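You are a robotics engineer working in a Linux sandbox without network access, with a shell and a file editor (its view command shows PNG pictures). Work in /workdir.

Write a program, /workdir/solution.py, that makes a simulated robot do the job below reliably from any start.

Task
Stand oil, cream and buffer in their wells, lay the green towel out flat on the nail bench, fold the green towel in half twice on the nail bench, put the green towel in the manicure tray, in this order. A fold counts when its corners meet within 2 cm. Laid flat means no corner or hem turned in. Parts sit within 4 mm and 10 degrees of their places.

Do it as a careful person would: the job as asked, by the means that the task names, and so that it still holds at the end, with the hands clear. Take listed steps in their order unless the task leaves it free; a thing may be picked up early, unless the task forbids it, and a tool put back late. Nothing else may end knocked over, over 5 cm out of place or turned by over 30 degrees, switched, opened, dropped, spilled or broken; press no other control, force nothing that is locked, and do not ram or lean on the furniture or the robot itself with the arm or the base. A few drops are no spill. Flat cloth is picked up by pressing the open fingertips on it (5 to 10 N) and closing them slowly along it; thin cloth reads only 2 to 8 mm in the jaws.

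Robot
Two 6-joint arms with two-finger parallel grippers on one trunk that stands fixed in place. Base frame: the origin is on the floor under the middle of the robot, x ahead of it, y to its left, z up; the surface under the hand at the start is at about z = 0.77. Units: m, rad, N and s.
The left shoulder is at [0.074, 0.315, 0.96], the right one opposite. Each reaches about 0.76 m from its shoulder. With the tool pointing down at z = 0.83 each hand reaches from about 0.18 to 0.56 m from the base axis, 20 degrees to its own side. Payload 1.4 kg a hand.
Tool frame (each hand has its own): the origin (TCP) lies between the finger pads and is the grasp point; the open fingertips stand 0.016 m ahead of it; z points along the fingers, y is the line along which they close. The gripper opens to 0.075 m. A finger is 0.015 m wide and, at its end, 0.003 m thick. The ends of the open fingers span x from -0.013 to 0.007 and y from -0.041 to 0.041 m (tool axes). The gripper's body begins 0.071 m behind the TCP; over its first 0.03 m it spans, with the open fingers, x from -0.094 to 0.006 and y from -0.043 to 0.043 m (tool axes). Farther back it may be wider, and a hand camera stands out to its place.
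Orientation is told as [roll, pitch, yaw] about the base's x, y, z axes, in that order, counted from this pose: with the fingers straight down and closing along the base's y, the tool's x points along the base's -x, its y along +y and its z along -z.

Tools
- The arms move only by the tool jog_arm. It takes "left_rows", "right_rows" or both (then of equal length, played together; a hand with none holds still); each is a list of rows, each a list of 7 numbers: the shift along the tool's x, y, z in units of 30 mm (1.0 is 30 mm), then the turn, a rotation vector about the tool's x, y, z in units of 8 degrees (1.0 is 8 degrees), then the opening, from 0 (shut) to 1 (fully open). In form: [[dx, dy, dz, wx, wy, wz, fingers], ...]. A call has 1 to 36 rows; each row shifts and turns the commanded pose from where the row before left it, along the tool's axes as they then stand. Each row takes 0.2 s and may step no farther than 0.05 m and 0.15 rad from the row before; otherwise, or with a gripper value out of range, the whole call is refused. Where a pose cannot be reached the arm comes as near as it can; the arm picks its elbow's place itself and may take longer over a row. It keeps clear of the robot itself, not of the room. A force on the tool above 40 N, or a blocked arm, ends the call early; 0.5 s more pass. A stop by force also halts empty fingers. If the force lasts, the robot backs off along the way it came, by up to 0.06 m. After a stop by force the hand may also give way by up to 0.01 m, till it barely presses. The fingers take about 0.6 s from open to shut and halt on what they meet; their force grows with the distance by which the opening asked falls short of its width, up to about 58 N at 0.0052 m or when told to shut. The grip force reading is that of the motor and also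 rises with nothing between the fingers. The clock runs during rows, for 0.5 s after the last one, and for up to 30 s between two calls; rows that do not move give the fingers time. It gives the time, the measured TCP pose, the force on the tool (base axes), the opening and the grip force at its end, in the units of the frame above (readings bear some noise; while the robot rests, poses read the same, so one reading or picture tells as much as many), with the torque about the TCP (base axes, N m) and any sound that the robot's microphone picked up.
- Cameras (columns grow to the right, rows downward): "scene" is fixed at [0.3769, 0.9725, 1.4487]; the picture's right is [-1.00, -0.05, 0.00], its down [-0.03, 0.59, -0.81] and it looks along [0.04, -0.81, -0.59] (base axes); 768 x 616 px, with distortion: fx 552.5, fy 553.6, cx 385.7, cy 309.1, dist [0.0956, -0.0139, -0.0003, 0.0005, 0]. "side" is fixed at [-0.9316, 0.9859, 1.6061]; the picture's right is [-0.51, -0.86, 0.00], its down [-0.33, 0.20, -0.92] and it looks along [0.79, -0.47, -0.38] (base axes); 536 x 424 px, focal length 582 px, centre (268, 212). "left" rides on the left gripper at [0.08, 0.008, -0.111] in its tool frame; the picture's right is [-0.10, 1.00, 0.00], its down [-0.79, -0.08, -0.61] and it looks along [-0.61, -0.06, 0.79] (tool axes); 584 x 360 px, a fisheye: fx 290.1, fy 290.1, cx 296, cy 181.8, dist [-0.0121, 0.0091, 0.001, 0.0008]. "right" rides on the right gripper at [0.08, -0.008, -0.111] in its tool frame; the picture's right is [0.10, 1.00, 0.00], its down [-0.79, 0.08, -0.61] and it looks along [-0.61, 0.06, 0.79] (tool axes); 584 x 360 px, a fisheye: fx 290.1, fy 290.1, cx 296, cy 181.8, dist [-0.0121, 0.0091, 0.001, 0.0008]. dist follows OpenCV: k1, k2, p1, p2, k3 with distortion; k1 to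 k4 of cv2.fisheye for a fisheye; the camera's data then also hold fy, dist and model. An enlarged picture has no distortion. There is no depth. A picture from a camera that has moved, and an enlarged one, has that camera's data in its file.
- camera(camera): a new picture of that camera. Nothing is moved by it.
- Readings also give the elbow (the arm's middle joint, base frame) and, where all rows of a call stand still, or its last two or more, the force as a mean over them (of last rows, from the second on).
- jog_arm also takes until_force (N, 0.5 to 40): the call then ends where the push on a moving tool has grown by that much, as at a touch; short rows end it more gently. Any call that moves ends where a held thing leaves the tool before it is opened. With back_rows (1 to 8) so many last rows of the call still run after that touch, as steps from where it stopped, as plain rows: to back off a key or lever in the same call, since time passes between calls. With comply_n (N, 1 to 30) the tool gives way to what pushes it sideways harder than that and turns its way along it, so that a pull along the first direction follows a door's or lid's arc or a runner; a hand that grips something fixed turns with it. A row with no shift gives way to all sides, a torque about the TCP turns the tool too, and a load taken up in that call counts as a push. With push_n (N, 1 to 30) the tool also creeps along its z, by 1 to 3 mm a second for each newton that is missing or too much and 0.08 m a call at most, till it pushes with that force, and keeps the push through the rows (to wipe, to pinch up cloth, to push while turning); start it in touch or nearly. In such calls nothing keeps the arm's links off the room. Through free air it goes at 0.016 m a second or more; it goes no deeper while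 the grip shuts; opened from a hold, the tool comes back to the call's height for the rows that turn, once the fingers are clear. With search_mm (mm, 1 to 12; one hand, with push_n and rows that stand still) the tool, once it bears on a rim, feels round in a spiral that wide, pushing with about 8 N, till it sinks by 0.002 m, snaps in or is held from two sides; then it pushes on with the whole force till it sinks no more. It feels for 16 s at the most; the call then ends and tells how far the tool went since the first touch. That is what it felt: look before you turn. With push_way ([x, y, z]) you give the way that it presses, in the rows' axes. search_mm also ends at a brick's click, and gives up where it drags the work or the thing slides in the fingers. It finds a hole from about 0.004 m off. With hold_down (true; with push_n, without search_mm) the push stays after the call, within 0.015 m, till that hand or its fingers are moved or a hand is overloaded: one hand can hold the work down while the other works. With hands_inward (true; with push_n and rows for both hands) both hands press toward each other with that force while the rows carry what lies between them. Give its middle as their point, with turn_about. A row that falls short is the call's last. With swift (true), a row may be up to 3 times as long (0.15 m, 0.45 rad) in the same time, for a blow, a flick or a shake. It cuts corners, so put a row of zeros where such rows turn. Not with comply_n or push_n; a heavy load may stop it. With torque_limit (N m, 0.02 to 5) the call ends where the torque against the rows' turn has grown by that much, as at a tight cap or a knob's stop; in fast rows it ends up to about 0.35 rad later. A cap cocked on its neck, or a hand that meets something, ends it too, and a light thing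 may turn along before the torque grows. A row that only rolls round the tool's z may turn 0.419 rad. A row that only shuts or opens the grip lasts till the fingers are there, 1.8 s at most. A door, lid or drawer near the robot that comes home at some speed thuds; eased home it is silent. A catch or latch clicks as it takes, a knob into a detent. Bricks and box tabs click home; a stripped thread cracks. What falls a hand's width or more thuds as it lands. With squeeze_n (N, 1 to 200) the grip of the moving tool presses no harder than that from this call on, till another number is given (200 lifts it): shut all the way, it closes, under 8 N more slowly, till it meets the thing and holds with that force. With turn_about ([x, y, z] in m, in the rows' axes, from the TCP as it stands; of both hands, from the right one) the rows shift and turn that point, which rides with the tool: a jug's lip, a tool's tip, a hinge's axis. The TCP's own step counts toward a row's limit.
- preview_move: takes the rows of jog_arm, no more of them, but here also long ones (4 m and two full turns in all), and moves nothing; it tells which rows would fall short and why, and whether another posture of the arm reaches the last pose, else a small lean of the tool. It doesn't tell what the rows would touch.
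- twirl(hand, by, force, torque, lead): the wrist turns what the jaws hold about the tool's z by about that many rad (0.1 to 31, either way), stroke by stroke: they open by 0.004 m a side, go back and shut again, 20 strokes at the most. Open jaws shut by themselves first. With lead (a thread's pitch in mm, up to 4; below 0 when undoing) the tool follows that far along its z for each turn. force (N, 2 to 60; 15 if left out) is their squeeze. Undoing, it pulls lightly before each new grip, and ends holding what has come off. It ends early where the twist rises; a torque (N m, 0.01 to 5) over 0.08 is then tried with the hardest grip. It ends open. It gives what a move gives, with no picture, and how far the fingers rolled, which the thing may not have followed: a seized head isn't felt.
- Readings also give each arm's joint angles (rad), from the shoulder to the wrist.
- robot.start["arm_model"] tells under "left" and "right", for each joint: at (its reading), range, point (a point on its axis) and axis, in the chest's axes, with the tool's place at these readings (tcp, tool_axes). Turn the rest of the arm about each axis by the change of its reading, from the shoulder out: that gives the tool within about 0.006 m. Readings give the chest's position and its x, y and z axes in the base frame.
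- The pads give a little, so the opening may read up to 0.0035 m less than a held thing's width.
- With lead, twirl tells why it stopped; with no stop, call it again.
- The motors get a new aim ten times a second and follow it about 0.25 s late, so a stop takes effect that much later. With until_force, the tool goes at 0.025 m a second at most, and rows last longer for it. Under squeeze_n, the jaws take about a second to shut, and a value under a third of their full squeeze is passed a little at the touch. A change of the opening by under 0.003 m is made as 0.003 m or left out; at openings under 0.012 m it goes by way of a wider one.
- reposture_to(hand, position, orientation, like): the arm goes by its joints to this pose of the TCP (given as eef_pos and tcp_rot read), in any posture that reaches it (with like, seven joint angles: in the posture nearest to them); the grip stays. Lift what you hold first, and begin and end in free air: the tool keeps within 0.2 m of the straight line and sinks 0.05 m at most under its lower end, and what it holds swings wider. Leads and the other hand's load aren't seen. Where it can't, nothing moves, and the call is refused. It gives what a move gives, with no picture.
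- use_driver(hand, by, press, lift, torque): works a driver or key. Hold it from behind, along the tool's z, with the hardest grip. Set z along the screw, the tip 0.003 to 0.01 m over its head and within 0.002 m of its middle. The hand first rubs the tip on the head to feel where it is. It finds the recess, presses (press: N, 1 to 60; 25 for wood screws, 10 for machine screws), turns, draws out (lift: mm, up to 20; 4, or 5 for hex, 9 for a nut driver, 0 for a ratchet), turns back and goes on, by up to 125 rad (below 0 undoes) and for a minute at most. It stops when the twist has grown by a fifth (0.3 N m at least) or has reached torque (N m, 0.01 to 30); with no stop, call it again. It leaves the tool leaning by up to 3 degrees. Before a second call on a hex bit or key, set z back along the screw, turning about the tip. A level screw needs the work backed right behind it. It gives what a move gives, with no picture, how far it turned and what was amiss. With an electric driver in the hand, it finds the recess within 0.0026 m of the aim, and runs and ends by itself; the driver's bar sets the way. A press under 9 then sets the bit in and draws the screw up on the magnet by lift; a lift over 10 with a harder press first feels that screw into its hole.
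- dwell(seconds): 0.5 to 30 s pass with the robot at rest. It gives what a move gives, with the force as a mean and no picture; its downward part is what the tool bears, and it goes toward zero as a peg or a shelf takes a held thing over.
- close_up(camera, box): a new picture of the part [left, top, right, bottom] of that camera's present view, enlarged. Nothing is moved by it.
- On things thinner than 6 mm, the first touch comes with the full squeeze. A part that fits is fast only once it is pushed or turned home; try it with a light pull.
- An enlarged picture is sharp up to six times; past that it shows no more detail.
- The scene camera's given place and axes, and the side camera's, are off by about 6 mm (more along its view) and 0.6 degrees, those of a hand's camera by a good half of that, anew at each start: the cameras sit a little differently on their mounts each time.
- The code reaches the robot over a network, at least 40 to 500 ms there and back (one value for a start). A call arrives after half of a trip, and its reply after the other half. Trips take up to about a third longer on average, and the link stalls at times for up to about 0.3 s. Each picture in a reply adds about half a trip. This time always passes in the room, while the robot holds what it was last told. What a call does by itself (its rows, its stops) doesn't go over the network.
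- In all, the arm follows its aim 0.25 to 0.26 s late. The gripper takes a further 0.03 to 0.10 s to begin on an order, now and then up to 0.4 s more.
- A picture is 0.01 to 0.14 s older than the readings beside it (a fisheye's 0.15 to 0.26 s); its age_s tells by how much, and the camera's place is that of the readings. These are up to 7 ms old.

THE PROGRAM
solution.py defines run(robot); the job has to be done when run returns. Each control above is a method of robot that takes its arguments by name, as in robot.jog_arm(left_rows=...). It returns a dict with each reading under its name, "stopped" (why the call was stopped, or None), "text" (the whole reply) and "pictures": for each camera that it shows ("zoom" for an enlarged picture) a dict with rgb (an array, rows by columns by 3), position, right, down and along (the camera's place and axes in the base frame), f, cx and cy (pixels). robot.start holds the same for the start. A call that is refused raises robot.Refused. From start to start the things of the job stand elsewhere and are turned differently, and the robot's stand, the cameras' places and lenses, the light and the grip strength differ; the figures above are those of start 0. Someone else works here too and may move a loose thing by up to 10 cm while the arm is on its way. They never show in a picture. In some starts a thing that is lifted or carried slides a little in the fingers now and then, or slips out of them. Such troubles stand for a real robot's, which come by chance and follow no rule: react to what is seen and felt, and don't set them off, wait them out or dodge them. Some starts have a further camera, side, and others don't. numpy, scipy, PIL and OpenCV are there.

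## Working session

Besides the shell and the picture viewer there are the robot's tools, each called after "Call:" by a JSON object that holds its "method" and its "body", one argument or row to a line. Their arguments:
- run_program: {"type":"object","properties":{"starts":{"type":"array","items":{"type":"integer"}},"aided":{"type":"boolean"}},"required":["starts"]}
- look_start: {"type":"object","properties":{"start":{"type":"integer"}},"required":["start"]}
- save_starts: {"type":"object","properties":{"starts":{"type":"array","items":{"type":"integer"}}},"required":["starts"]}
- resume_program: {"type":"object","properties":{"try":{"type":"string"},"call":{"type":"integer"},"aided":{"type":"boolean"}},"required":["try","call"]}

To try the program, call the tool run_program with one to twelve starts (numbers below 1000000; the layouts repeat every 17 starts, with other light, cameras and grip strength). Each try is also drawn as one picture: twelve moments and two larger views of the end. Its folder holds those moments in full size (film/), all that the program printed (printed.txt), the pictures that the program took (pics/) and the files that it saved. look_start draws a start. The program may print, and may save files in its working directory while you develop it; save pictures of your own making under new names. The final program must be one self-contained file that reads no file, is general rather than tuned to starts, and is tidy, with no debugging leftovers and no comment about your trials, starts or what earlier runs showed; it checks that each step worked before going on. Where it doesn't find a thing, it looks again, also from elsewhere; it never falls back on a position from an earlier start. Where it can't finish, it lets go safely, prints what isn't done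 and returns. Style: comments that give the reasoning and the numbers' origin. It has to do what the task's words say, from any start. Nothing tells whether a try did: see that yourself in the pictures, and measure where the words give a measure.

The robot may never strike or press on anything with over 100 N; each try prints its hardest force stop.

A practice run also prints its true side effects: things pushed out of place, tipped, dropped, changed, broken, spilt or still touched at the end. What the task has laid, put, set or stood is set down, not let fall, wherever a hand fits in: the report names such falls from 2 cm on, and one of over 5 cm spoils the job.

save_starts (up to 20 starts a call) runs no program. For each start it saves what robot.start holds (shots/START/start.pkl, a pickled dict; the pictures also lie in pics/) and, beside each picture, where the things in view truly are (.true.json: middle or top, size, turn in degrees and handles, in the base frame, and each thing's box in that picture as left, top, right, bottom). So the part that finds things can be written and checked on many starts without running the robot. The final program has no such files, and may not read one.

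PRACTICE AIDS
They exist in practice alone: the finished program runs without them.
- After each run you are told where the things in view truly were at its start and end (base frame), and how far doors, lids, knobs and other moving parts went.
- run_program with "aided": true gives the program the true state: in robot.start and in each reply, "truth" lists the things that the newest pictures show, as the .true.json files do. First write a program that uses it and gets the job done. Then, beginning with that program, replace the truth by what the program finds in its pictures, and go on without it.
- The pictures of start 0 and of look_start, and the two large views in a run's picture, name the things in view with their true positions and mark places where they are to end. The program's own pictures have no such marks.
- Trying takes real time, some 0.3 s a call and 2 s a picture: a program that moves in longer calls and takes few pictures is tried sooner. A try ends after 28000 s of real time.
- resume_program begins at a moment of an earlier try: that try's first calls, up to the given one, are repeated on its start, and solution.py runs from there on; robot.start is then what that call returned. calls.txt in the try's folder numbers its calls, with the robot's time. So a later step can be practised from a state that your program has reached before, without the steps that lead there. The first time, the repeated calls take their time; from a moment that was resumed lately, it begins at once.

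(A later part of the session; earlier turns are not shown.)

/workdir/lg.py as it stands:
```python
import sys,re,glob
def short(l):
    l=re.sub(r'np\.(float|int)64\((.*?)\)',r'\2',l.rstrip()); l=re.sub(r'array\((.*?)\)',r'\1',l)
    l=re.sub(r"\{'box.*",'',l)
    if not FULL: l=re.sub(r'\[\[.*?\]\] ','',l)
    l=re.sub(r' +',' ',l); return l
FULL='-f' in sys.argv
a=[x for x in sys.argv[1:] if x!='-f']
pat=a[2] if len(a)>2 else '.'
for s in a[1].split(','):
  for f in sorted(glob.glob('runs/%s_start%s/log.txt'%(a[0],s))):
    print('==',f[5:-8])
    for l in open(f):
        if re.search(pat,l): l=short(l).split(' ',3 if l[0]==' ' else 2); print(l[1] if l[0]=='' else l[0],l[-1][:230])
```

Call:
{"method": "run_program", "body": {
  "starts": [17,31,44,32,20,22],
  "aided": true
}}

```text
start 17: the program ran to its end; ended at 989 s after 512 calls; force stops 0; side effects: none; picture: runs/036_start17/film.png
truly, at the start (base frame, m): manicure tray middle [0.47, 0.443, 0.781], turned 4.0 degrees; cuticle oil middle [0.549, 0.388, 0.817], turned 14.0 degrees; hand cream middle [0.403, 0.394, 0.799], turned -11.0 degrees; nail buffer middle [0.48, 0.368, 0.821], turned 16.0 degrees; green towel middle [0.426, -0.219, 0.792], its own corners [[0.457, -0.149, 0.773], [0.317, -0.203, 0.773], [0.344, -0.318, 0.773], [0.535, -0.262, 0.842]], 26% lying open; nail bench top [0.522, 0.065, 0.77], turned -90.0 degrees; manicure tray top [0.472, 0.413, 0.776], turned 4.0 degrees; dust extractor switch middle [0.531, -0.44, 0.799], turned to -18.0 degrees (shut -18.0, open 18.0); dust extractor drawer middle [0.611, -0.305, 0.789], slid to -0.0 (shut 0.0, open 0.16); dust filter middle [0.622, -0.305, 0.798], turned -90.0 degrees; worn gel swatch middle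 [0.642, -0.305, 0.847], turned -90.0 degrees; dust extractor middle [0.642, -0.335, 0.807], turned -90.0 degrees; pink t-shirt middle [0.459, -0.559, 0.803], its own corners (two of the hem, then the upper outer ends) [[0.45, -0.479, 0.771], [0.461, -0.55, 0.771], [0.359, -0.607, 0.771], [0.531, -0.503, 0.771]], the middle of its top edge [0.435, -0.644, 0.775], 20% lying open; nail drill switch middle [0.654, -0.615, 0.87], slid to -0.0 (shut 0.0, open 0.012); nail drill middle [0.67, -0.615, 0.878], turned -90.0 degrees; nail drill dock middle [0.662, -0.615, 0.802], turned -90.0 degrees
truly, at the end (base frame, m): manicure tray middle [0.47, 0.443, 0.781], turned 4.0 degrees; cuticle oil middle [0.549, 0.388, 0.817], turned 14.0 degrees; hand cream middle [0.464, 0.548, 0.799], turned 13.0 degrees; nail buffer middle [0.548, 0.554, 0.821], turned 4.0 degrees; green towel middle [0.537, 0.038, 0.785], its own corners [[0.447, -0.022, 0.773], [0.608, 0.24, 0.777], [0.595, 0.116, 0.773], [0.618, -0.147, 0.773]], 34% lying open; nail bench top [0.522, 0.065, 0.77], turned -90.0 degrees; manicure tray top [0.472, 0.413, 0.776], turned 4.0 degrees; pink t-shirt middle [0.459, -0.559, 0.803], its own corners (two of the hem, then the upper outer ends) [[0.45, -0.479, 0.771], [0.461, -0.55, 0.771], [0.359, -0.607, 0.771], [0.531, -0.503, 0.771]], the middle of its top edge [0.435, -0.644, 0.775], 20% lying open; dust extractor switch middle [0.531, -0.44, 0.799], turned to -18.0 degrees (shut -18.0, open 18.0); blank swatch middle [0.402, -0.785, 0.777], turned -90.0 degrees
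truly, parts that move: dust extractor switch turns from -18 (shut) to 18 (open) degrees: -18 at the start, -18 to -18 on the way, -18 at the end; dust extractor drawer slides from 0 (shut) to 160 (open) mm: -0 at the start, -0 to -0 on the way, -0 at the end; nail drill switch slides from 0 (shut) to 12 (open) mm: -0 at the start, -0 to -0 on the way, -0 at the end; make-up mirror switch turns from -18 (shut) to 18 (open) degrees: -18 at the start, -18 to -18 on the way, -18 at the end; nail cupboard left door turns from 0 (shut) to 100 (open) degrees: 0 at the start, 0 to 0 on the way, 0 at the end; wax heater dial turns from 0 (shut) to 180 (open) degrees: 0 at the start, 0 to 0 on the way, 0 at the end; nail cupboard right door turns from 0 (shut) to 100 (open) degrees: 0 at the start, 0 to 0 on the way, 0 at the end
Stopped: the towel does not come to lie flat
Not done: the towel laid out flat; the towel folded twice; the towel put in the tray

start 31: the program ran to its end; ended at 914 s after 456 calls; force stops 0; side effects: none; picture: runs/036_start31/film.png
truly, at the start (base frame, m): manicure tray middle [0.464, 0.388, 0.781], turned 96.0 degrees; cuticle oil middle [0.517, 0.468, 0.817], turned 106.0 degrees; hand cream middle [0.516, 0.323, 0.799], turned 81.0 degrees; nail buffer middle [0.538, 0.4, 0.821], turned 108.0 degrees; green towel middle [0.391, -0.325, 0.796], its own corners [[0.415, -0.256, 0.773], [0.266, -0.316, 0.759], [0.298, -0.307, 0.824], [0.535, -0.36, 0.804]], 25% lying open; nail bench top [0.522, -0.035, 0.77], turned -90.0 degrees; manicure tray top [0.494, 0.391, 0.776], turned 96.0 degrees; wax pot middle [0.432, 0.74, 0.804], turned -90.0 degrees
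truly, at the end (base frame, m): manicure tray middle [0.464, 0.388, 0.781], turned 95.0 degrees; cuticle oil middle [0.517, 0.468, 0.817], turned 105.0 degrees; hand cream middle [0.36, 0.379, 0.799], turned 42.0 degrees; nail buffer middle [0.351, 0.463, 0.821], turned 95.0 degrees; green towel middle [0.523, -0.066, 0.775], its own corners [[0.411, 0.141, 0.773], [0.422, -0.273, 0.774], [0.587, -0.247, 0.779], [0.582, 0.116, 0.782]], 75% lying open; nail bench top [0.522, -0.035, 0.77], turned -90.0 degrees; manicure tray top [0.494, 0.391, 0.776], turned 95.0 degrees; pink t-shirt middle [0.459, -0.659, 0.803], its own corners (two of the hem, then the upper outer ends) [[0.45, -0.579, 0.771], [0.46, -0.651, 0.771], [0.359, -0.707, 0.771], [0.531, -0.603, 0.771]], the middle of its top edge [0.434, -0.744, 0.775], 20% lying open; dust extractor switch middle [0.531, -0.54, 0.799], turned to -18.0 degrees (shut -18.0, open 18.0); wax pot middle [0.432, 0.74, 0.804], turned -90.0 degrees
truly, parts that move: dust extractor switch turns from -18 (shut) to 18 (open) degrees: -18 at the start, -18 to -18 on the way, -18 at the end; make-up mirror switch turns from -18 (shut) to 18 (open) degrees: -18 at the start, -18 to -18 on the way, -18 at the end; nail cupboard left door turns from 0 (shut) to 100 (open) degrees: 0 at the start, 0 to 0 on the way, 0 at the end; wax heater dial turns from 0 (shut) to 180 (open) degrees: 0 at the start, 0 to 0 on the way, 0 at the end; dust extractor drawer slides from 0 (shut) to 160 (open) mm: -0 at the start, -0 to -0 on the way, -0 at the end; nail drill switch slides from 0 (shut) to 12 (open) mm: -0 at the start, -0 to -0 on the way, -0 at the end; nail cupboard right door turns from 0 (shut) to 100 (open) degrees: 0 at the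 start, 0 to 0 on the way, 0 at the end
Stopped: the towel does not come to lie flat
Not done: the towel laid out flat; the towel folded twice; the towel put in the tray

start 44: the program ran to its end; ended at 187 s after 92 calls; force stops 0; side effects: none; picture: runs/036_start44/film.png
truly, at the start (base frame, m): manicure tray middle [0.561, 0.281, 0.781], turned -89.0 degrees; cuticle oil middle [0.503, 0.205, 0.817], turned -79.0 degrees; hand cream middle [0.515, 0.35, 0.799], turned -104.0 degrees; nail buffer middle [0.487, 0.274, 0.821], turned -77.0 degrees; green towel middle [0.508, -0.331, 0.798], its own corners [[0.554, -0.277, 0.773], [0.403, -0.32, 0.773], [0.422, -0.305, 0.813], [0.614, -0.394, 0.825]], 20% lying open; nail bench top [0.622, -0.035, 0.77], turned -90.0 degrees; manicure tray top [0.531, 0.28, 0.776], turned -89.0 degrees
truly, at the end (base frame, m): manicure tray middle [0.589, 0.279, 0.781], turned -90.0 degrees; cuticle oil middle [0.694, 0.365, 0.817], turned -150.0 degrees; hand cream middle [0.534, 0.257, 0.799], turned 176.0 degrees; nail buffer middle [0.498, 0.275, 0.821], turned -94.0 degrees; green towel middle [0.508, -0.331, 0.798], its own corners [[0.554, -0.277, 0.773], [0.403, -0.32, 0.773], [0.422, -0.305, 0.813], [0.614, -0.394, 0.825]], 20% lying open; nail bench top [0.622, -0.035, 0.77], turned -90.0 degrees; manicure tray top [0.559, 0.279, 0.776], turned -90.0 degrees; pink t-shirt middle [0.558, -0.659, 0.803], its own corners (two of the hem, then the upper outer ends) [[0.55, -0.579, 0.771], [0.56, -0.651, 0.771], [0.459, -0.707, 0.771], [0.631, -0.603, 0.771]], the middle of its top edge [0.534, -0.744, 0.775], 20% lying open
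truly, parts that move: make-up mirror switch turns from -18 (shut) to 18 (open) degrees: -18 at the start, -18 to -18 on the way, -18 at the end; nail cupboard right door turns from 0 (shut) to 100 (open) degrees: 0 at the start, 0 to 0 on the way, 0 at the end; wax heater dial turns from 0 (shut) to 180 (open) degrees: 0 at the start, 0 to 0 on the way, 0 at the end; nail cupboard left door turns from 0 (shut) to 100 (open) degrees: 0 at the start, 0 to 0 on the way, 0 at the end
Stopped: the left hand cannot look there
Not done: oil, cream and buffer stood in their wells; the towel laid out flat; the towel folded twice; the towel put in the tray

start 32: the program ran to its end; ended at 980 s after 432 calls; force stops 0; side effects: none; picture: runs/036_start32/film.png
truly, at the start (base frame, m): manicure tray middle [0.417, 0.245, 0.781], turned -90.0 degrees; cuticle oil middle [0.357, 0.17, 0.817], turned -80.0 degrees; hand cream middle [0.372, 0.315, 0.799], turned -105.0 degrees; nail buffer middle [0.342, 0.24, 0.821], turned -78.0 degrees; green towel middle [0.338, -0.339, 0.791], its own corners [[0.372, -0.274, 0.773], [0.219, -0.296, 0.754], [0.246, -0.302, 0.824], [0.485, -0.414, 0.792]], 27% lying open; nail bench top [0.472, -0.085, 0.77], turned -90.0 degrees; manicure tray top [0.387, 0.245, 0.776], turned -90.0 degrees; wax pot middle [0.382, 0.69, 0.804], turned -90.0 degrees; make-up mirror middle [0.632, 0.355, 0.995], turned -90.0 degrees; make-up mirror switch middle [0.593, 0.265, 0.811], turned to -18.0 degrees (shut -18.0, open 18.0); wax heater dial middle [0.501, 0.757, 0.81], turned to 0.0 degrees (shut 0.0, open 180.0); worn gel swatch middle [0.592, -0.455, 0.847], turned -90.0 degrees; dust extractor drawer middle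 [0.561, -0.455, 0.789], slid to -0.0 (shut 0.0, open 0.16)
truly, at the end (base frame, m): manicure tray middle [0.417, 0.245, 0.781], turned -90.0 degrees; cuticle oil middle [0.523, 0.33, 0.817], turned -151.0 degrees; hand cream middle [0.522, 0.244, 0.799], turned -35.0 degrees; nail buffer middle [0.521, 0.159, 0.821], turned -90.0 degrees; green towel middle [0.45, -0.127, 0.775], its own corners [[0.309, 0.063, 0.773], [0.361, -0.348, 0.773], [0.531, -0.302, 0.779], [0.542, 0.065, 0.773]], 82% lying open; nail bench top [0.472, -0.085, 0.77], turned -90.0 degrees; manicure tray top [0.387, 0.245, 0.776], turned -90.0 degrees; wax pot middle [0.382, 0.69, 0.804], turned -90.0 degrees; pink t-shirt middle [0.408, -0.709, 0.803], its own corners (two of the hem, then the upper outer ends) [[0.4, -0.629, 0.771], [0.41, -0.701, 0.771], [0.309, -0.757, 0.771], [0.481, -0.653, 0.771]], the middle of its top edge [0.384, -0.794, 0.775], 20% lying open; dust extractor switch middle [0.481, -0.59, 0.799], turned to -18.0 degrees (shut -18.0, open 18.0); wax heater dial middle [0.501, 0.757, 0.81], turned to 0.0 degrees (shut 0.0, open 180.0); worn gel swatch middle [0.592, -0.455, 0.847], turned -90.0 degrees; dust extractor drawer middle [0.561, -0.455, 0.789], slid to -0.0 (shut 0.0, open 0.16); dust filter middle [0.572, -0.455, 0.798], turned -90.0 degrees
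truly, parts that move: make-up mirror switch turns from -18 (shut) to 18 (open) degrees: -18 at the start, -18 to -18 on the way, -18 at the end; wax heater dial turns from 0 (shut) to 180 (open) degrees: 0 at the start, 0 to 0 on the way, 0 at the end; dust extractor drawer slides from 0 (shut) to 160 (open) mm: -0 at the start, -0 to -0 on the way, -0 at the end; dust extractor switch turns from -18 (shut) to 18 (open) degrees: -18 at the start, -18 to -18 on the way, -18 at the end; nail drill switch slides from 0 (shut) to 12 (open) mm: -0 at the start, -0 to -0 on the way, -0 at the end; nail cupboard right door turns from 0 (shut) to 100 (open) degrees: 0 at the start, 0 to 0 on the way, 0 at the end
Stopped: the towel does not come to lie flat
Not done: the towel laid out flat; the towel folded twice; the towel put in the tray

start 20: the program ran to its end; ended at 114 s after 42 calls; force stops 0; side effects: none; picture: runs/036_start20/film.png
truly, at the start (base frame, m): manicure tray middle [0.519, 0.248, 0.781], turned -91.0 degrees; cuticle oil middle [0.458, 0.173, 0.817], turned -81.0 degrees; hand cream middle [0.475, 0.318, 0.799], turned -106.0 degrees; nail buffer middle [0.444, 0.243, 0.821], turned -79.0 degrees; green towel middle [0.453, -0.438, 0.797], its own corners [[0.483, -0.374, 0.773], [0.343, -0.424, 0.772], [0.362, -0.398, 0.814], [0.585, -0.522, 0.789]], 23% lying open; nail bench top [0.572, -0.085, 0.77], turned -90.0 degrees; manicure tray top [0.489, 0.248, 0.776], turned -91.0 degrees; wax pot middle [0.482, 0.69, 0.804], turned -90.0 degrees
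truly, at the end (base frame, m): manicure tray middle [0.519, 0.248, 0.781], turned -91.0 degrees; cuticle oil middle [0.458, 0.173, 0.817], turned -81.0 degrees; hand cream middle [0.475, 0.318, 0.799], turned -106.0 degrees; nail buffer middle [0.444, 0.243, 0.821], turned -79.0 degrees; green towel middle [0.453, -0.438, 0.797], its own corners [[0.483, -0.374, 0.773], [0.343, -0.424, 0.772], [0.362, -0.398, 0.814], [0.585, -0.522, 0.789]], 23% lying open; nail bench top [0.572, -0.085, 0.77], turned -90.0 degrees; manicure tray top [0.489, 0.248, 0.776], turned -91.0 degrees; wax pot middle [0.482, 0.69, 0.804], turned -90.0 degrees; pink t-shirt middle [0.508, -0.709, 0.803], its own corners (two of the hem, then the upper outer ends) [[0.5, -0.629, 0.771], [0.51, -0.701, 0.771], [0.409, -0.757, 0.771], [0.581, -0.653, 0.771]], the middle of its top edge [0.484, -0.794, 0.775], 20% lying open; dust extractor switch middle [0.581, -0.59, 0.799], turned to -18.0 degrees (shut -18.0, open 18.0)
truly, parts that move: dust extractor switch turns from -18 (shut) to 18 (open) degrees: -18 at the start, -18 to -18 on the way, -18 at the end; make-up mirror switch turns from -18 (shut) to 18 (open) degrees: -18 at the start, -18 to -18 on the way, -18 at the end
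Stopped: the oil does not stand in its well
Not done: oil, cream and buffer stood in their wells; the towel laid out flat; the towel folded twice; the towel put in the tray

start 22: the program ran to its end; ended at 956 s after 576 calls; force stops 0; side effects: none; picture: runs/036_start22/film.png
truly, at the start (base frame, m): manicure tray middle [0.467, 0.345, 0.781], turned -90.0 degrees; cuticle oil middle [0.407, 0.27, 0.817], turned -80.0 degrees; hand cream middle [0.422, 0.415, 0.799], turned -105.0 degrees; nail buffer middle [0.392, 0.34, 0.821], turned -78.0 degrees; green towel middle [0.399, -0.334, 0.796], its own corners [[0.44, -0.279, 0.773], [0.287, -0.323, 0.771], [0.327, -0.295, 0.828], [0.535, -0.409, 0.801]], 22% lying open; nail bench top [0.522, 0.015, 0.77], turned -90.0 degrees; manicure tray top [0.437, 0.345, 0.776], turned -90.0 degrees; wax pot middle [0.432, 0.79, 0.804], turned -90.0 degrees; make-up mirror middle [0.682, 0.455, 0.995], turned -90.0 degrees
truly, at the end (base frame, m): manicure tray middle [0.467, 0.345, 0.781], turned -90.0 degrees; cuticle oil middle [0.572, 0.429, 0.817], turned -159.0 degrees; hand cream middle [0.573, 0.345, 0.799], turned -25.0 degrees; nail buffer middle [0.572, 0.259, 0.821], turned -91.0 degrees; green towel middle [0.515, -0.024, 0.775], its own corners [[0.386, -0.22, 0.773], [0.423, 0.191, 0.779], [0.568, 0.151, 0.779], [0.604, -0.143, 0.773]], 77% lying open; nail bench top [0.522, 0.015, 0.77], turned -90.0 degrees; manicure tray top [0.437, 0.345, 0.776], turned -90.0 degrees; pink t-shirt middle [0.459, -0.609, 0.803], its own corners (two of the hem, then the upper outer ends) [[0.45, -0.529, 0.771], [0.46, -0.601, 0.771], [0.359, -0.657, 0.771], [0.531, -0.553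, 0.771]], the middle of its top edge [0.434, -0.694, 0.775], 20% lying open; dust extractor switch middle [0.531, -0.49, 0.799], turned to -18.0 degrees (shut -18.0, open 18.0); wax pot middle [0.432, 0.79, 0.804], turned -90.0 degrees; blank swatch middle [0.402, -0.835, 0.777], turned -90.0 degrees
truly, parts that move: dust extractor switch turns from -18 (shut) to 18 (open) degrees: -18 at the start, -18 to -18 on the way, -18 at the end; make-up mirror switch turns from -18 (shut) to 18 (open) degrees: -18 at the start, -18 to -18 on the way, -18 at the end; nail cupboard right door turns from 0 (shut) to 100 (open) degrees: 0 at the start, 0 to 0 on the way, 0 at the end; wax heater dial turns from 0 (shut) to 180 (open) degrees: 0 at the start, 0 to 0 on the way, 0 at the end; dust extractor drawer slides from 0 (shut) to 160 (open) mm: -0 at the start, -0 to -0 on the way, -0 at the end; nail drill switch slides from 0 (shut) to 12 (open) mm: -0 at the start, -0 to -0 on the way, -0 at the end
Stopped: the towel does not come to lie flat
Not done: the towel laid out flat; the towel folded twice; the towel put in the tray
```

```bash
cd /workdir && python3 lg.py 036 17,31 'survey|plan|lost|again|bottom|TROUBLE|checkpoint|bench' | cut -c1-200; python3 lg.py 036 20 | cut -c1-200
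```

```text
== 036_start17
43.9 #18 bench edge -3.0 middle -27.3 mirror -9.3 gauge -0.8
48.3 #21 survey [('oil', 0.35, [-168.3, 156.4, 0.0]), ('cream', 0.6, [-0.2, -1.4, 0.0]), ('buffer', 0.57, [-0.1, 0.7, 0.0, 6.9])]
48.3 #21 plan cream score 18.6 [25. 10. 30.] lift 24.0
55.0 #23 again 0.68 [ 0.7 -0.2 0. ] [0.5, -1.6, 0.0]
91.4 #51 bottom [-1.2 0.2 1.7] [-0.4 0.4 3.8]
101.2 #57 survey [('oil', 0.37, [-168.1, 156.5, 0.0]), ('cream', 0.52, [0.5, 0.4, 0.0]), ('buffer', 0.58, [0.4, 1.3, 0.0, -11.5])]
101.2 #57 plan buffer score 16.7 [30. 4. 3.] lift 24.0
108.0 #59 again 0.9 [ 0.6 -1. 0. ] [1.0, 0.3, 0.0, 1.9]
162.4 #102 bottom [-0.5 -0.1 -0.2] [1.1 0.2 2.7]
172.5 #108 survey [('oil', 0.35, [-168.0, 156.5, 0.0]), ('cream', 0.48, [0.3, 0.3, 0.0]), ('buffer', 0.6, [-1.2, 0.6, 0.0, -2.3])]
172.5 #108 checkpoint stood
982.7 #511 TROUBLE the towel does not come to lie flat
== 036_start31
45.9 #18 bench edge -0.6 middle -28.5 mirror -10.5 gauge -0.5
50.5 #21 survey [('oil', 0.33, [-149.5, -173.9, 0.0]), ('cream', 0.49, [0.5, 0.0, 0.0]), ('buffer', 0.78, [-0.2, 0.6, 0.0, 2.8])]
50.5 #21 plan cream score 15.5 [30. 40. 0.] lift 24.0
59.7 #23 again 0.8 [1.8 2.6 0. ] [2.2, 2.6, 0.0]
89.5 #44 bottom [-0.1 -0.1 -0.1] [ 0.2 -0.2 2.3]
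99.6 #50 survey [('oil', 0.33, [-149.5, -174.0, 0.0]), ('cream', 0.57, [0.0, -1.4, 0.0]), ('buffer', 0.76, [-0.1, 0.6, 0.0, 3.8])]
99.6 #50 plan buffer score 16.7 [30. 20. 6.] lift 24.0
107.5 #52 again 0.83 [3.9 2.1 0. ] [3.7, 2.7, 0.0, 6.6]
145.2 #80 bottom [-0.1 -0. -0.1] [0.2 0.4 3.1]
155.1 #86 survey [('oil', 0.38, [-1.2, 0.6, 0.0]), ('cream', 0.57, [-0.1, -1.6, 0.0]), ('buffer', 0.82, [-0.6, -1.0, 0.0, 3.7])]
155.1 #86 checkpoint stood
908.5 #455 TROUBLE the towel does not come to lie flat
== 036_start20
2.6 #2 tray [502. 234. 792.] 270 support 0.77
2.6 #3 cal None 502 worst 0.2
8.5 #5 cal left 408 worst 0.3
12.8 #7 cal left 432 worst 0.7
15.6 #9 cal left 427 worst 2.4
28.0 #12 cal right 374 worst 2.4
32.9 #14 cal right 322 worst 2.4
37.3 #16 cal right 262 worst 2.7
42.4 #18 cal None 503 worst 2.7
42.4 #18 bench edge -7.6 middle -35.1 mirror -5.4 gauge 0.5
42.4 #19 tray 492 [-0.3 -0. 0. ] 0.0
47.3 #21 look left 443 [-3.1 -0.4 0. ]
47.3 #21 survey [('oil', 0.47, [-0.3, 0.4, 0.0]), ('cream', 0.64, [0.5, 1.6, 0.0]), ('buffer', 0.82, [-0.1, 1.1, 0.0, 0.5])]
47.3 #21 lost: the hand has no room round the oil
54.6 #23 tray 500 [-0.4 -0.1 0. ] 0.0
58.7 #25 look left 429 [-1.5 -0.7 0. ]
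58.7 #25 survey [('oil', 0.5, [-0.6, 0.6, 0.0]), ('cream', 0.68, [0.5, 1.6, 0.0]), ('buffer', 0.84, [-0.0, 1.1, 0.0, 0.7])]
58.7 #25 lost: the hand has no room round the oil
67.5 #27 tray 494 [-0.3 -0.1 0. ] 0.01
71.3 #29 look left 417 [-2.9 -0.1 0. ]
71.3 #29 survey [('oil', 0.52, [-0.5, 0.4, 0.0]), ('cream', 0.64, [0.5, 1.8, 0.0]), ('buffer', 0.83, [-0.1, 1.0, 0.0, 0.3])]
71.3 #29 lost: the hand has no room round the oil
79.9 #31 tray 497 [-0.4 -0.1 0. ] 0.01
83.9 #33 look left 437 [-3.6 -0.4 0. ]
83.9 #33 survey [('oil', 0.49, [-0.6, 0.6, 0.0]), ('cream', 0.64, [0.4, 1.8, 0.0]), ('buffer', 0.85, [-0.1, 1.2, 0.0, 0.4])]
83.9 #33 lost: the hand has no room round the oil
92.0 #35 tray 496 [-0.3 -0.1 0. ] 0.01
96.0 #37 look left 445 [-2.7 -0.1 0. ]
96.0 #37 survey [('oil', 0.53, [-0.5, 0.6, 0.0]), ('cream', 0.66, [0.6, 1.7, 0.0]), ('buffer', 0.83, [-0.0, 1.0, 0.0, 0.7])]
96.0 #37 lost: the hand has no room round the oil
103.3 #39 tray 497 [-0.3 -0.1 0. ] 0.01
107.2 #41 look left 390 [-2.7 0.4 0. ]
107.2 #41 survey [('oil', 0.52, [-0.6, 0.5, 0.0]), ('cream', 0.65, [0.5, 1.9, 0.0]), ('buffer', 0.83, [-0.1, 1.0, 0.0, 0.7])]
107.2 #41 TROUBLE the oil does not stand in its well
114.1 #42 end
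```

```bash
cd /workdir && python3 lg.py 036 44 | cut -c1-220
```

```text
== 036_start44
4.3 #2 tray [544. 276. 792.] 272 support 0.82
4.3 #3 cal None 466 worst 0.2
10.9 #5 cal left 275 worst 0.3
15.4 #7 cal left 256 worst 1.2
18.5 #9 cal left 275 worst 2.1
31.7 #12 cal right 429 worst 2.1
36.6 #14 cal right 310 worst 2.1
41.0 #16 cal right 307 worst 2.1
47.0 #18 cal None 456 worst 2.1
47.0 #18 bench edge -6.9 middle -46.0 mirror -8.4 gauge 0.4
47.0 #19 tray 477 [-0.4 0.1 0. ] 0.01
52.3 #21 look left 347 [0.3 0.4 0. ]
52.3 #21 survey [('oil', 0.4, [-1.6, -0.8, 0.0]), ('cream', 0.49, [-1.0, -0.1, 0.0]), ('buffer', 0.86, [-0.9, 0.4, 0.0, 0.3])]
52.3 #21 plan oil score 0.2 [ 45. 60. -10.] lift 66.0
61.7 #23 again 0.36 [0.5 0. 0. ] [-1.1, -0.8, 0.0]
76.1 #31 look left 151 [-2.1 1.5 0. ]
76.1 #32 look None 416 [-0.2 -0.2 0. ]
76.1 #32 sight 0.33 moved [ 0.1 -0.4 2. ] [0.1 0. 0. ] at [-0.7 3.1 67.9] true [-0.8 0.1 -0.9] swell [ 0.2 1.1 -0.1 -0. -0.1 0. 0. 0. ]
90.1 #42 lined 7 [0. 1.4 0.4]
92.5 #44 probe (0, 0) [-0.6 -0.5 11.8] [-0.1 0.6 -0.1] [-6.1 -1.6 1.4]
93.9 #45 bottom [-0.3 -1. 0.1] [ 0.8 -0.4 3.1]
102.5 #49 tray 449 [-0.4 0.1 0. ] 0.0
106.9 #51 look left 327 [-0.5 -0. 0. ]
106.9 #51 survey [('oil', 0.25, [-161.1, -166.8, 0.0]), ('cream', 0.53, [-0.6, 0.2, 0.0]), ('buffer', 0.94, [-0.9, 0.8, 0.0, -0.1])]
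114.5 #53 tray 450 [-0.4 0.1 0. ] -0.0
120.0 #55 look left 318 [-0.4 0. 0. ]
120.0 #55 survey [('oil', 0.29, [-0.4, 0.2, 0.0]), ('cream', 0.53, [-0.6, 0.2, 0.0]), ('buffer', 0.94, [-0.9, 0.8, 0.0, -0.1])]
120.0 #55 plan cream score 5.3 [ 45. -60. -10.] lift 24.0
128.8 #57 again 0.73 [-2. 1. 0.] [-2.7, 1.2, 0.0]
139.7 #63 look left 55 [ 6.2 -10.5 0. ]
139.7 #64 look None 110 [ 2.3 -1.9 0. ]
139.7 #64 sight 0.1 moved [-2.2 0.3 5.3] [-0.1 0.1 0. ] at [-24.7 3.2 18.2] true [ -2.3 3.8 -16.2] swell [-0.2 -0.1 0.4 -0.1 -0. 0. 0. 0. ]
145.1 #67 stopped: stopped in row 1 (left hand): the held thing left the tool; the commanded pose is now the measured one
161.9 #81 lined 13 [ 0.6 2.1 -0.4]
167.0 #84 lost: the cream is not in the fingers
171.8 #86 tray 219 [15.1 -2.6 0. ] -1.31
171.8 #87 tray 422 [12.2 0.1 0. ] -0.11
171.8 #88 tray 423 [-0. -0.1 0. ] -0.02
177.8 #90 look left 379 [0.3 0.5 0. ]
177.8 #90 survey [('oil', 0.3, [-0.7, -0.3, 0.0]), ('cream', 0.3, [-22.2, 94.1, 0.0]), ('buffer', 0.77, [-0.6, 0.4, 0.0, 0.0])]
186.6 #92 tray 426 [ 0. -0.1 0. ] -0.02
186.6 #92 TROUBLE the left hand cannot look there
186.6 #92 end
```

```bash
cd /workdir && python3 lg.py 036 32 'inspect|near hem|flat|LOST|corner|took|hangs|laid|down|length|swap|hem\?|notch|hung|dragged|stopped' -f | cut -c1-200 | awk 'NR>0' | head -150
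```

```text
== 036_start32
291.0 #149 inspect [[372, -277, 3], [219, -299, -16], [246, -305, 54], [485, -417, 22]] open 0.27 top 0.840
291.0 #149 near hem 104.1 area 0.28
301.2 #152 LOST the right hand finds no pinch there
311.7 #158 inspect [[372, -277, 3], [219, -299, -16], [246, -305, 54], [485, -417, 22]] open 0.27 top 0.840
311.7 #158 near hem 106.4 area 0.28
321.4 #161 corner right [ 215. -303.] true off 5.4 pinch off [55. 0.] taken [ 59.4 -16.4]
333.8 #166 took [('right', 4.4)] [[371, -277, 3], [218, -299, -15], [252, -328, 50], [485, -417, 22]] open 0.28 top 0.840
339.6 #167 hung 0.14 3.8 [[394, 7, 186], [356, -7, 350], [354, -14, 475], [433, 36, 183]] open 0.13 top 1.282
344.6 #168 dragged [[383, -206, 3], [264, -420, 4], [347, -506, 35], [435, -166, 3]] open 0.35 top 0.805
353.4 #172 notch [ 337.2 -361. ] own 0.207 other 0.036
353.4 #172 hem? [ 329.9 -204.5] 281.3 turn 0.00
353.4 #172 length 321.3 hem True
360.1 #175 corner left [ 329.7 -208.5] true off 50.9 pinch off [24. -6.] taken [ 14.2 -19.9]
370.2 #179 took [('left', 4.7)] [[364, -230, 7], [267, -439, 5], [352, -464, 42], [415, -173, 8]] open 0.32 top 0.825
375.0 #180 hangs 241.0 [[137, -12, 177], [158, -243, 164], [183, -247, 299], [214, 35, 192]] open 0.23 top 1.084
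380.2 #181 laid out [[399, 16, 5], [423, -215, 7], [518, -236, 46], [455, 46, 3]] open 0.40 top 0.819
390.0 #187 hem? [405.5 13.9] 293.7 turn 0.38
390.0 #187 swap left True
394.2 #189 corner left [405.5 16.5] true off 3.9 pinch off [ 19. -26.] taken [ 30.5 -47. ]
406.0 #194 took [('left', 3.6)] [[424, -18, 3], [425, -212, 3], [519, -238, 51], [456, 44, 3]] open 0.40 top 0.821
411.0 #195 hangs 237.6 [[211, -2, 274], [164, -222, 173], [187, -241, 305], [210, -23, 97]] open 0.20 top 1.092
416.4 #196 laid out [[527, -3, 16], [412, -222, 5], [509, -237, 43], [364, -14, 3]] open 0.46 top 0.825
431.6 #204 inspect [[523, 38, 10], [406, -220, 3], [516, -225, 46], [365, -13, 3]] open 0.48 top 0.822
431.6 #204 near hem 269.6 area 0.51
441.7 #207 corner right [365. -13.5] true off 0.6 pinch off [ 29. -16.] taken [ 49.7 -28.1]
456.7 #214 took [('right', 4.2)] [[512, 47, 8], [402, -214, 3], [512, -218, 46], [390, -30, 3]] open 0.45 top 0.821
462.4 #215 hung 0.14 4.2 [[317, -37, 336], [378, 66, 52], [417, -38, 121], [369, 27, 484]] open 0.13 top 1.302
467.6 #216 dragged [[429, -390, 3], [348, -45, 3], [410, -249, 3], [379, -463, 11]] open 0.65 top 0.803
476.4 #220 length 429.7 hem False
483.8 #223 corner left [348.8 -49.5] true off 3.3 pinch off [ 1. -33.] taken [ 2. -57.]
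493.8 #227 took [('left', 4.7)] [[428, -390, 3], [359, -90, 3], [410, -250, 3], [367, -434, 9]] open 0.62 top 0.805
498.3 #228 hangs 345.4 [[298, -244, 125], [224, 50, 283], [172, -26, 69], [214, -281, 287]] open 0.42 top 1.095
503.5 #229 laid out [[406, -236, 3], [544, 47, 16], [303, -21, 3], [539, -277, 23]] open 0.56 top 0.819
512.8 #235 notch [ 414.8 -220.2] own 0.209 other 0.026
512.8 #235 hem? [309.3 -20.5] 358.3 turn 0.23
512.8 #235 swap left True
522.6 #237 corner left [300.5 -21. ] true off 2.1 pinch off [ 25. -22.] taken [ 40.7 -40.1]
534.8 #242 took [('left', 3.8)] [[407, -236, 3], [549, 94, 3], [325, -52, 5], [543, -274, 30]] open 0.57 top 0.810
542.1 #243 hangs 301.1 [[296, -336, 118], [164, 41, 54], [220, 2, 298], [219, -255, 295]] open 0.24 top 1.098
547.3 #244 laid out [[369, -345, 3], [312, 65, 9], [549, 4, 33], [537, -250, 15]] open 0.74 top 0.822
567.0 #252 inspect [[369, -345, 3], [312, 64, 10], [572, 79, 28], [545, -255, 31]] open 0.80 top 0.804
567.0 #252 near hem 405.9 area 0.88
571.1 #254 corner left [315.8 63.7] true off 4.1 pinch off [ 9. -31.] taken [ 12. -54.8]
571.1 #255 corner right [ 365.3 -344.3] true off 3.4 pinch off [ 1. 33.] taken [-2. 56.8]
583.6 #260 took [('left', 4.2), ('right', 4.0)] [[367, -303, 8], [318, 27, 9], [564, 82, 32], [545, -261, 35]] open 0.73 top 0.810
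588.1 #261 hangs in [[597, -272, 260], [599, 29, 272], [666, 50, 110], [588, -303, 72]] open 0.21 top 1.096
593.4 #262 down [[296.5, 20.8, 776.9], [ 292.2, -274.6, 775.2]] [[286, -291, 2], [287, 41, 3], [499, 103, 17], [543, -302, 11]] open 0.81 top 0.812
602.1 #270 inspect [[282, -323, 3], [275, 68, 6], [499, 103, 17], [543, -302, 11]] open 0.86 top 0.810
602.1 #270 near hem 385.5 area 0.89
606.3 #272 corner left [275.3 63.7] true off 4.3 pinch off [ 11. -30.] taken [ 11.1 -54. ]
606.3 #273 corner right [ 279.8 -318.8] true off 4.6 pinch off [ 5. 31.] taken [ 4.9 55. ]
620.0 #279 took [('left', 3.8), ('right', 4.0)] [[291, -284, 8], [276, 27, 9], [499, 103, 16], [543, -302, 11]] open 0.84 top 0.813
624.1 #280 hangs 289.7 [[214, -280, 279], [211, 30, 275], [300, 63, 110], [263, -322, 91]] open 0.26 top 1.092
629.4 #281 laid out [[533, -281, 7], [533, 26, 21], [377, 82, 3], [358, -329, 3]] open 0.73 top 0.828
639.8 #289 inspect [[556, -318, 8], [526, 30, 11], [371, 82, 3], [360, -328, 3]] open 0.76 top 0.812
639.8 #289 near hem 406.7 area 0.80
644.3 #291 corner left [372.8 80.2] true off 2.7 pinch off [ 4. -31.] taken [ 3.2 -55. ]
644.3 #292 corner right [ 357.8 -327.8] true off 1.8 pinch off [ 6. 32.] taken [ 6.8 56. ]
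656.9 #297 took [('left', 4.0), ('right', 4.2)] [[555, -322, 7], [523, 31, 12], [368, 35, 4], [363, -289, 8]] open 0.70 top 0.811
661.4 #298 hangs in [[599, -324, 83], [563, 65, 89], [597, 24, 270], [595, -273, 265]] open 0.18 top 1.082
666.5 #299 down [[299.1, 19.6, 776.3], [ 289.4, -271.8, 775. ]] [[544, -332, 4], [546, 82, 3], [294, 36, 2], [290, -288, 2]] open 0.92 top 0.793
675.5 #307 inspect [[544, -332, 4], [547, 82, 3], [288, 72, 3], [286, -325, 3]] open 0.97 top 0.784
675.5 #307 flat? [390.3 251.7 408.1 252.9] [18.8 8.3 28.2 25.1] area 1.005
675.5 #307 near hem 390.8 area 1.01
679.7 #309 corner left [287.3 66.7] true off 5.3 pinch off [ 5. -31.] taken [ 4.6 -55. ]
679.7 #310 corner right [ 282. -321.] true off 5.3 pinch off [ 5. 31.] taken [ 5.4 55. ]
692.0 #315 took [('left', 4.0), ('right', 4.2)] [[545, -332, 6], [547, 82, 3], [286, 24, 8], [291, -285, 9]] open 0.94 top 0.812
696.2 #316 hangs 289.6 [[242, -335, 92], [247, 70, 89], [214, 21, 274], [211, -280, 279]] open 0.24 top 1.089
701.4 #317 laid out [[362, -336, 3], [359, 79, 7], [534, 29, 22], [530, -269, 7]] open 0.74 top 0.826
711.4 #325 inspect [[362, -335, 3], [360, 79, 7], [569, 69, 13], [548, -319, 6]] open 0.77 top 0.793
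711.4 #325 near hem 406.5 area 0.81
715.9 #327 corner left [362.3 77.2] true off 3.1 pinch off [ 5. -33.] taken [ 4.8 -57. ]
715.9 #328 corner right [ 357.8 -333.8] true off 4.0 pinch off [ 5. 33.] taken [ 5.2 57. ]
729.9 #334 took [('left', 4.4), ('right', 4.0)] [[365, -292, 9], [362, 38, 7], [560, 73, 14], [543, -323, 7]] open 0.71 top 0.809
734.3 #335 hangs in [[593, -276, 263], [598, 26, 275], [600, 90, 101], [588, -313, 71]] open 0.19 top 1.087
739.3 #336 down [[299.9, 16.6, 778.3], [ 294.2, -267.6, 774.7]] [[291, -285, 2], [293, 36, 3], [496, 80, 3], [492, -318, 3]] open 0.80 top 0.804
748.0 #344 inspect [[288, -328, 3], [289, 76, 7], [497, 80, 3], [494, -319, 3]] open 0.86 top 0.803
748.0 #344 flat? [401.6 237.6 459.8 0.8] [ 8.7 8.1 33.1 270.9] area 0.932
758.3 #347 corner right [ 524.3 -318.8] true off 30.7 pinch off [-23. 24.] taken [-39.4 41.5]
770.7 #353 took [('right', 5.5)] [[308, -337, 3], [289, 75, 7], [505, 76, 3], [487, -292, 3]] open 0.85 top 0.812
777.0 #354 hung 0.14 5.3 [[419, -26, 292], [329, 34, 81], [473, 8, 174], [394, 15, 468]] open 0.13 top 1.294
782.3 #355 dragged [[220, -374, -21], [354, -53, 7], [440, -261, 3], [382, -475, 1]] open 0.71 top 0.804
791.2 #359 length 423.6 hem False
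797.3 #362 corner left [360. -55.5] true off 6.5 pinch off [ 1. -34.] taken [ 1.4 -58. ]
807.8 #366 took [('left', 4.6)] [[226, -381, -39], [359, -92, 4], [440, -260, 3], [386, -449, 1]] open 0.70 top 0.803
812.3 #367 hangs 339.1 [[166, -259, 94], [210, 53, 281], [219, -14, 109], [234, -310, 272]] open 0.27 top 1.095
817.7 #368 laid out [[343, -268, 3], [520, 59, 9], [372, -22, 3], [549, -319, 2]] open 0.55 top 0.807
836.8 #374 notch [ 416.9 -104.1] own 0.040 other 0.236
836.8 #374 swap left False
848.7 #382 inspect [[346, -267, 3], [535, 93, 3], [373, -23, 3], [563, -345, 3]] open 0.58 top 0.805
848.7 #382 near hem 243.3 area 0.65
860.0 #385 corner right [537. 93.] true off 2.3 pinch off [ 6. -34.] taken [ 11.9 -57.3]
872.9 #391 took [('right', 8.0)] [[348, -235, 3], [559, 70, 21], [400, 2, 3], [567, -345, 3]] open 0.57 top 0.828
877.8 #392 hung 0.14 7.6 [[310, -15, 128], [369, 26, 475], [344, -43, 315], [441, 4, 57]] open 0.12 top 1.275
882.8 #393 dragged [[329, -261, 3], [333, -485, 18], [299, -401, 3], [491, -129, 17]] open 0.50 top 0.821
891.4 #397 length 381.7 hem False
898.8 #400 corner left [ 481.5 -135.8] true off 9.1 pinch off [ -7. -28.] taken [-19.8 -47.3]
911.9 #406 took [('left', 6.1)] [[330, -262, 3], [358, -460, 21], [299, -402, 3], [486, -178, 22]] open 0.47 top 0.827
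916.8 #407 hangs 315.3 [[123, -30, 95], [214, -262, 280], [156, -266, 141], [210, 41, 275]] open 0.34 top 1.088
922.1 #408 laid out [[313, -35, 3], [533, -260, 17], [360, -263, 3], [531, 45, 14]] open 0.52 top 0.823
931.4 #414 notch [ 387.4 -178. ] own 0.226 other 0.022
931.4 #414 hem? [ 356.2 -251.4] 342.6 turn 0.18
931.4 #414 swap right True
935.8 #416 corner right [ 356. -258.] true off 2.5 pinch off [22. 24.] taken [35. 44.2]
947.3 #421 took [('right', 4.0)] [[314, -35, 3], [533, -345, 46], [385, -226, 11], [533, 47, 10]] open 0.55 top 0.819
951.9 #422 hangs 286.2 [[186, 52, 85], [261, -310, 88], [212, -284, 281], [212, 25, 275]] open 0.23 top 1.088
957.1 #423 laid out [[308, 59, 3], [362, -351, 3], [529, -279, 8], [532, 30, 14]] open 0.78 top 0.823
973.1 #431 inspect [[309, 60, 3], [361, -351, 3], [531, -305, 9], [542, 62, 3]] open 0.82 top 0.804
973.1 #431 TROUBLE the towel does not come to lie flat
```

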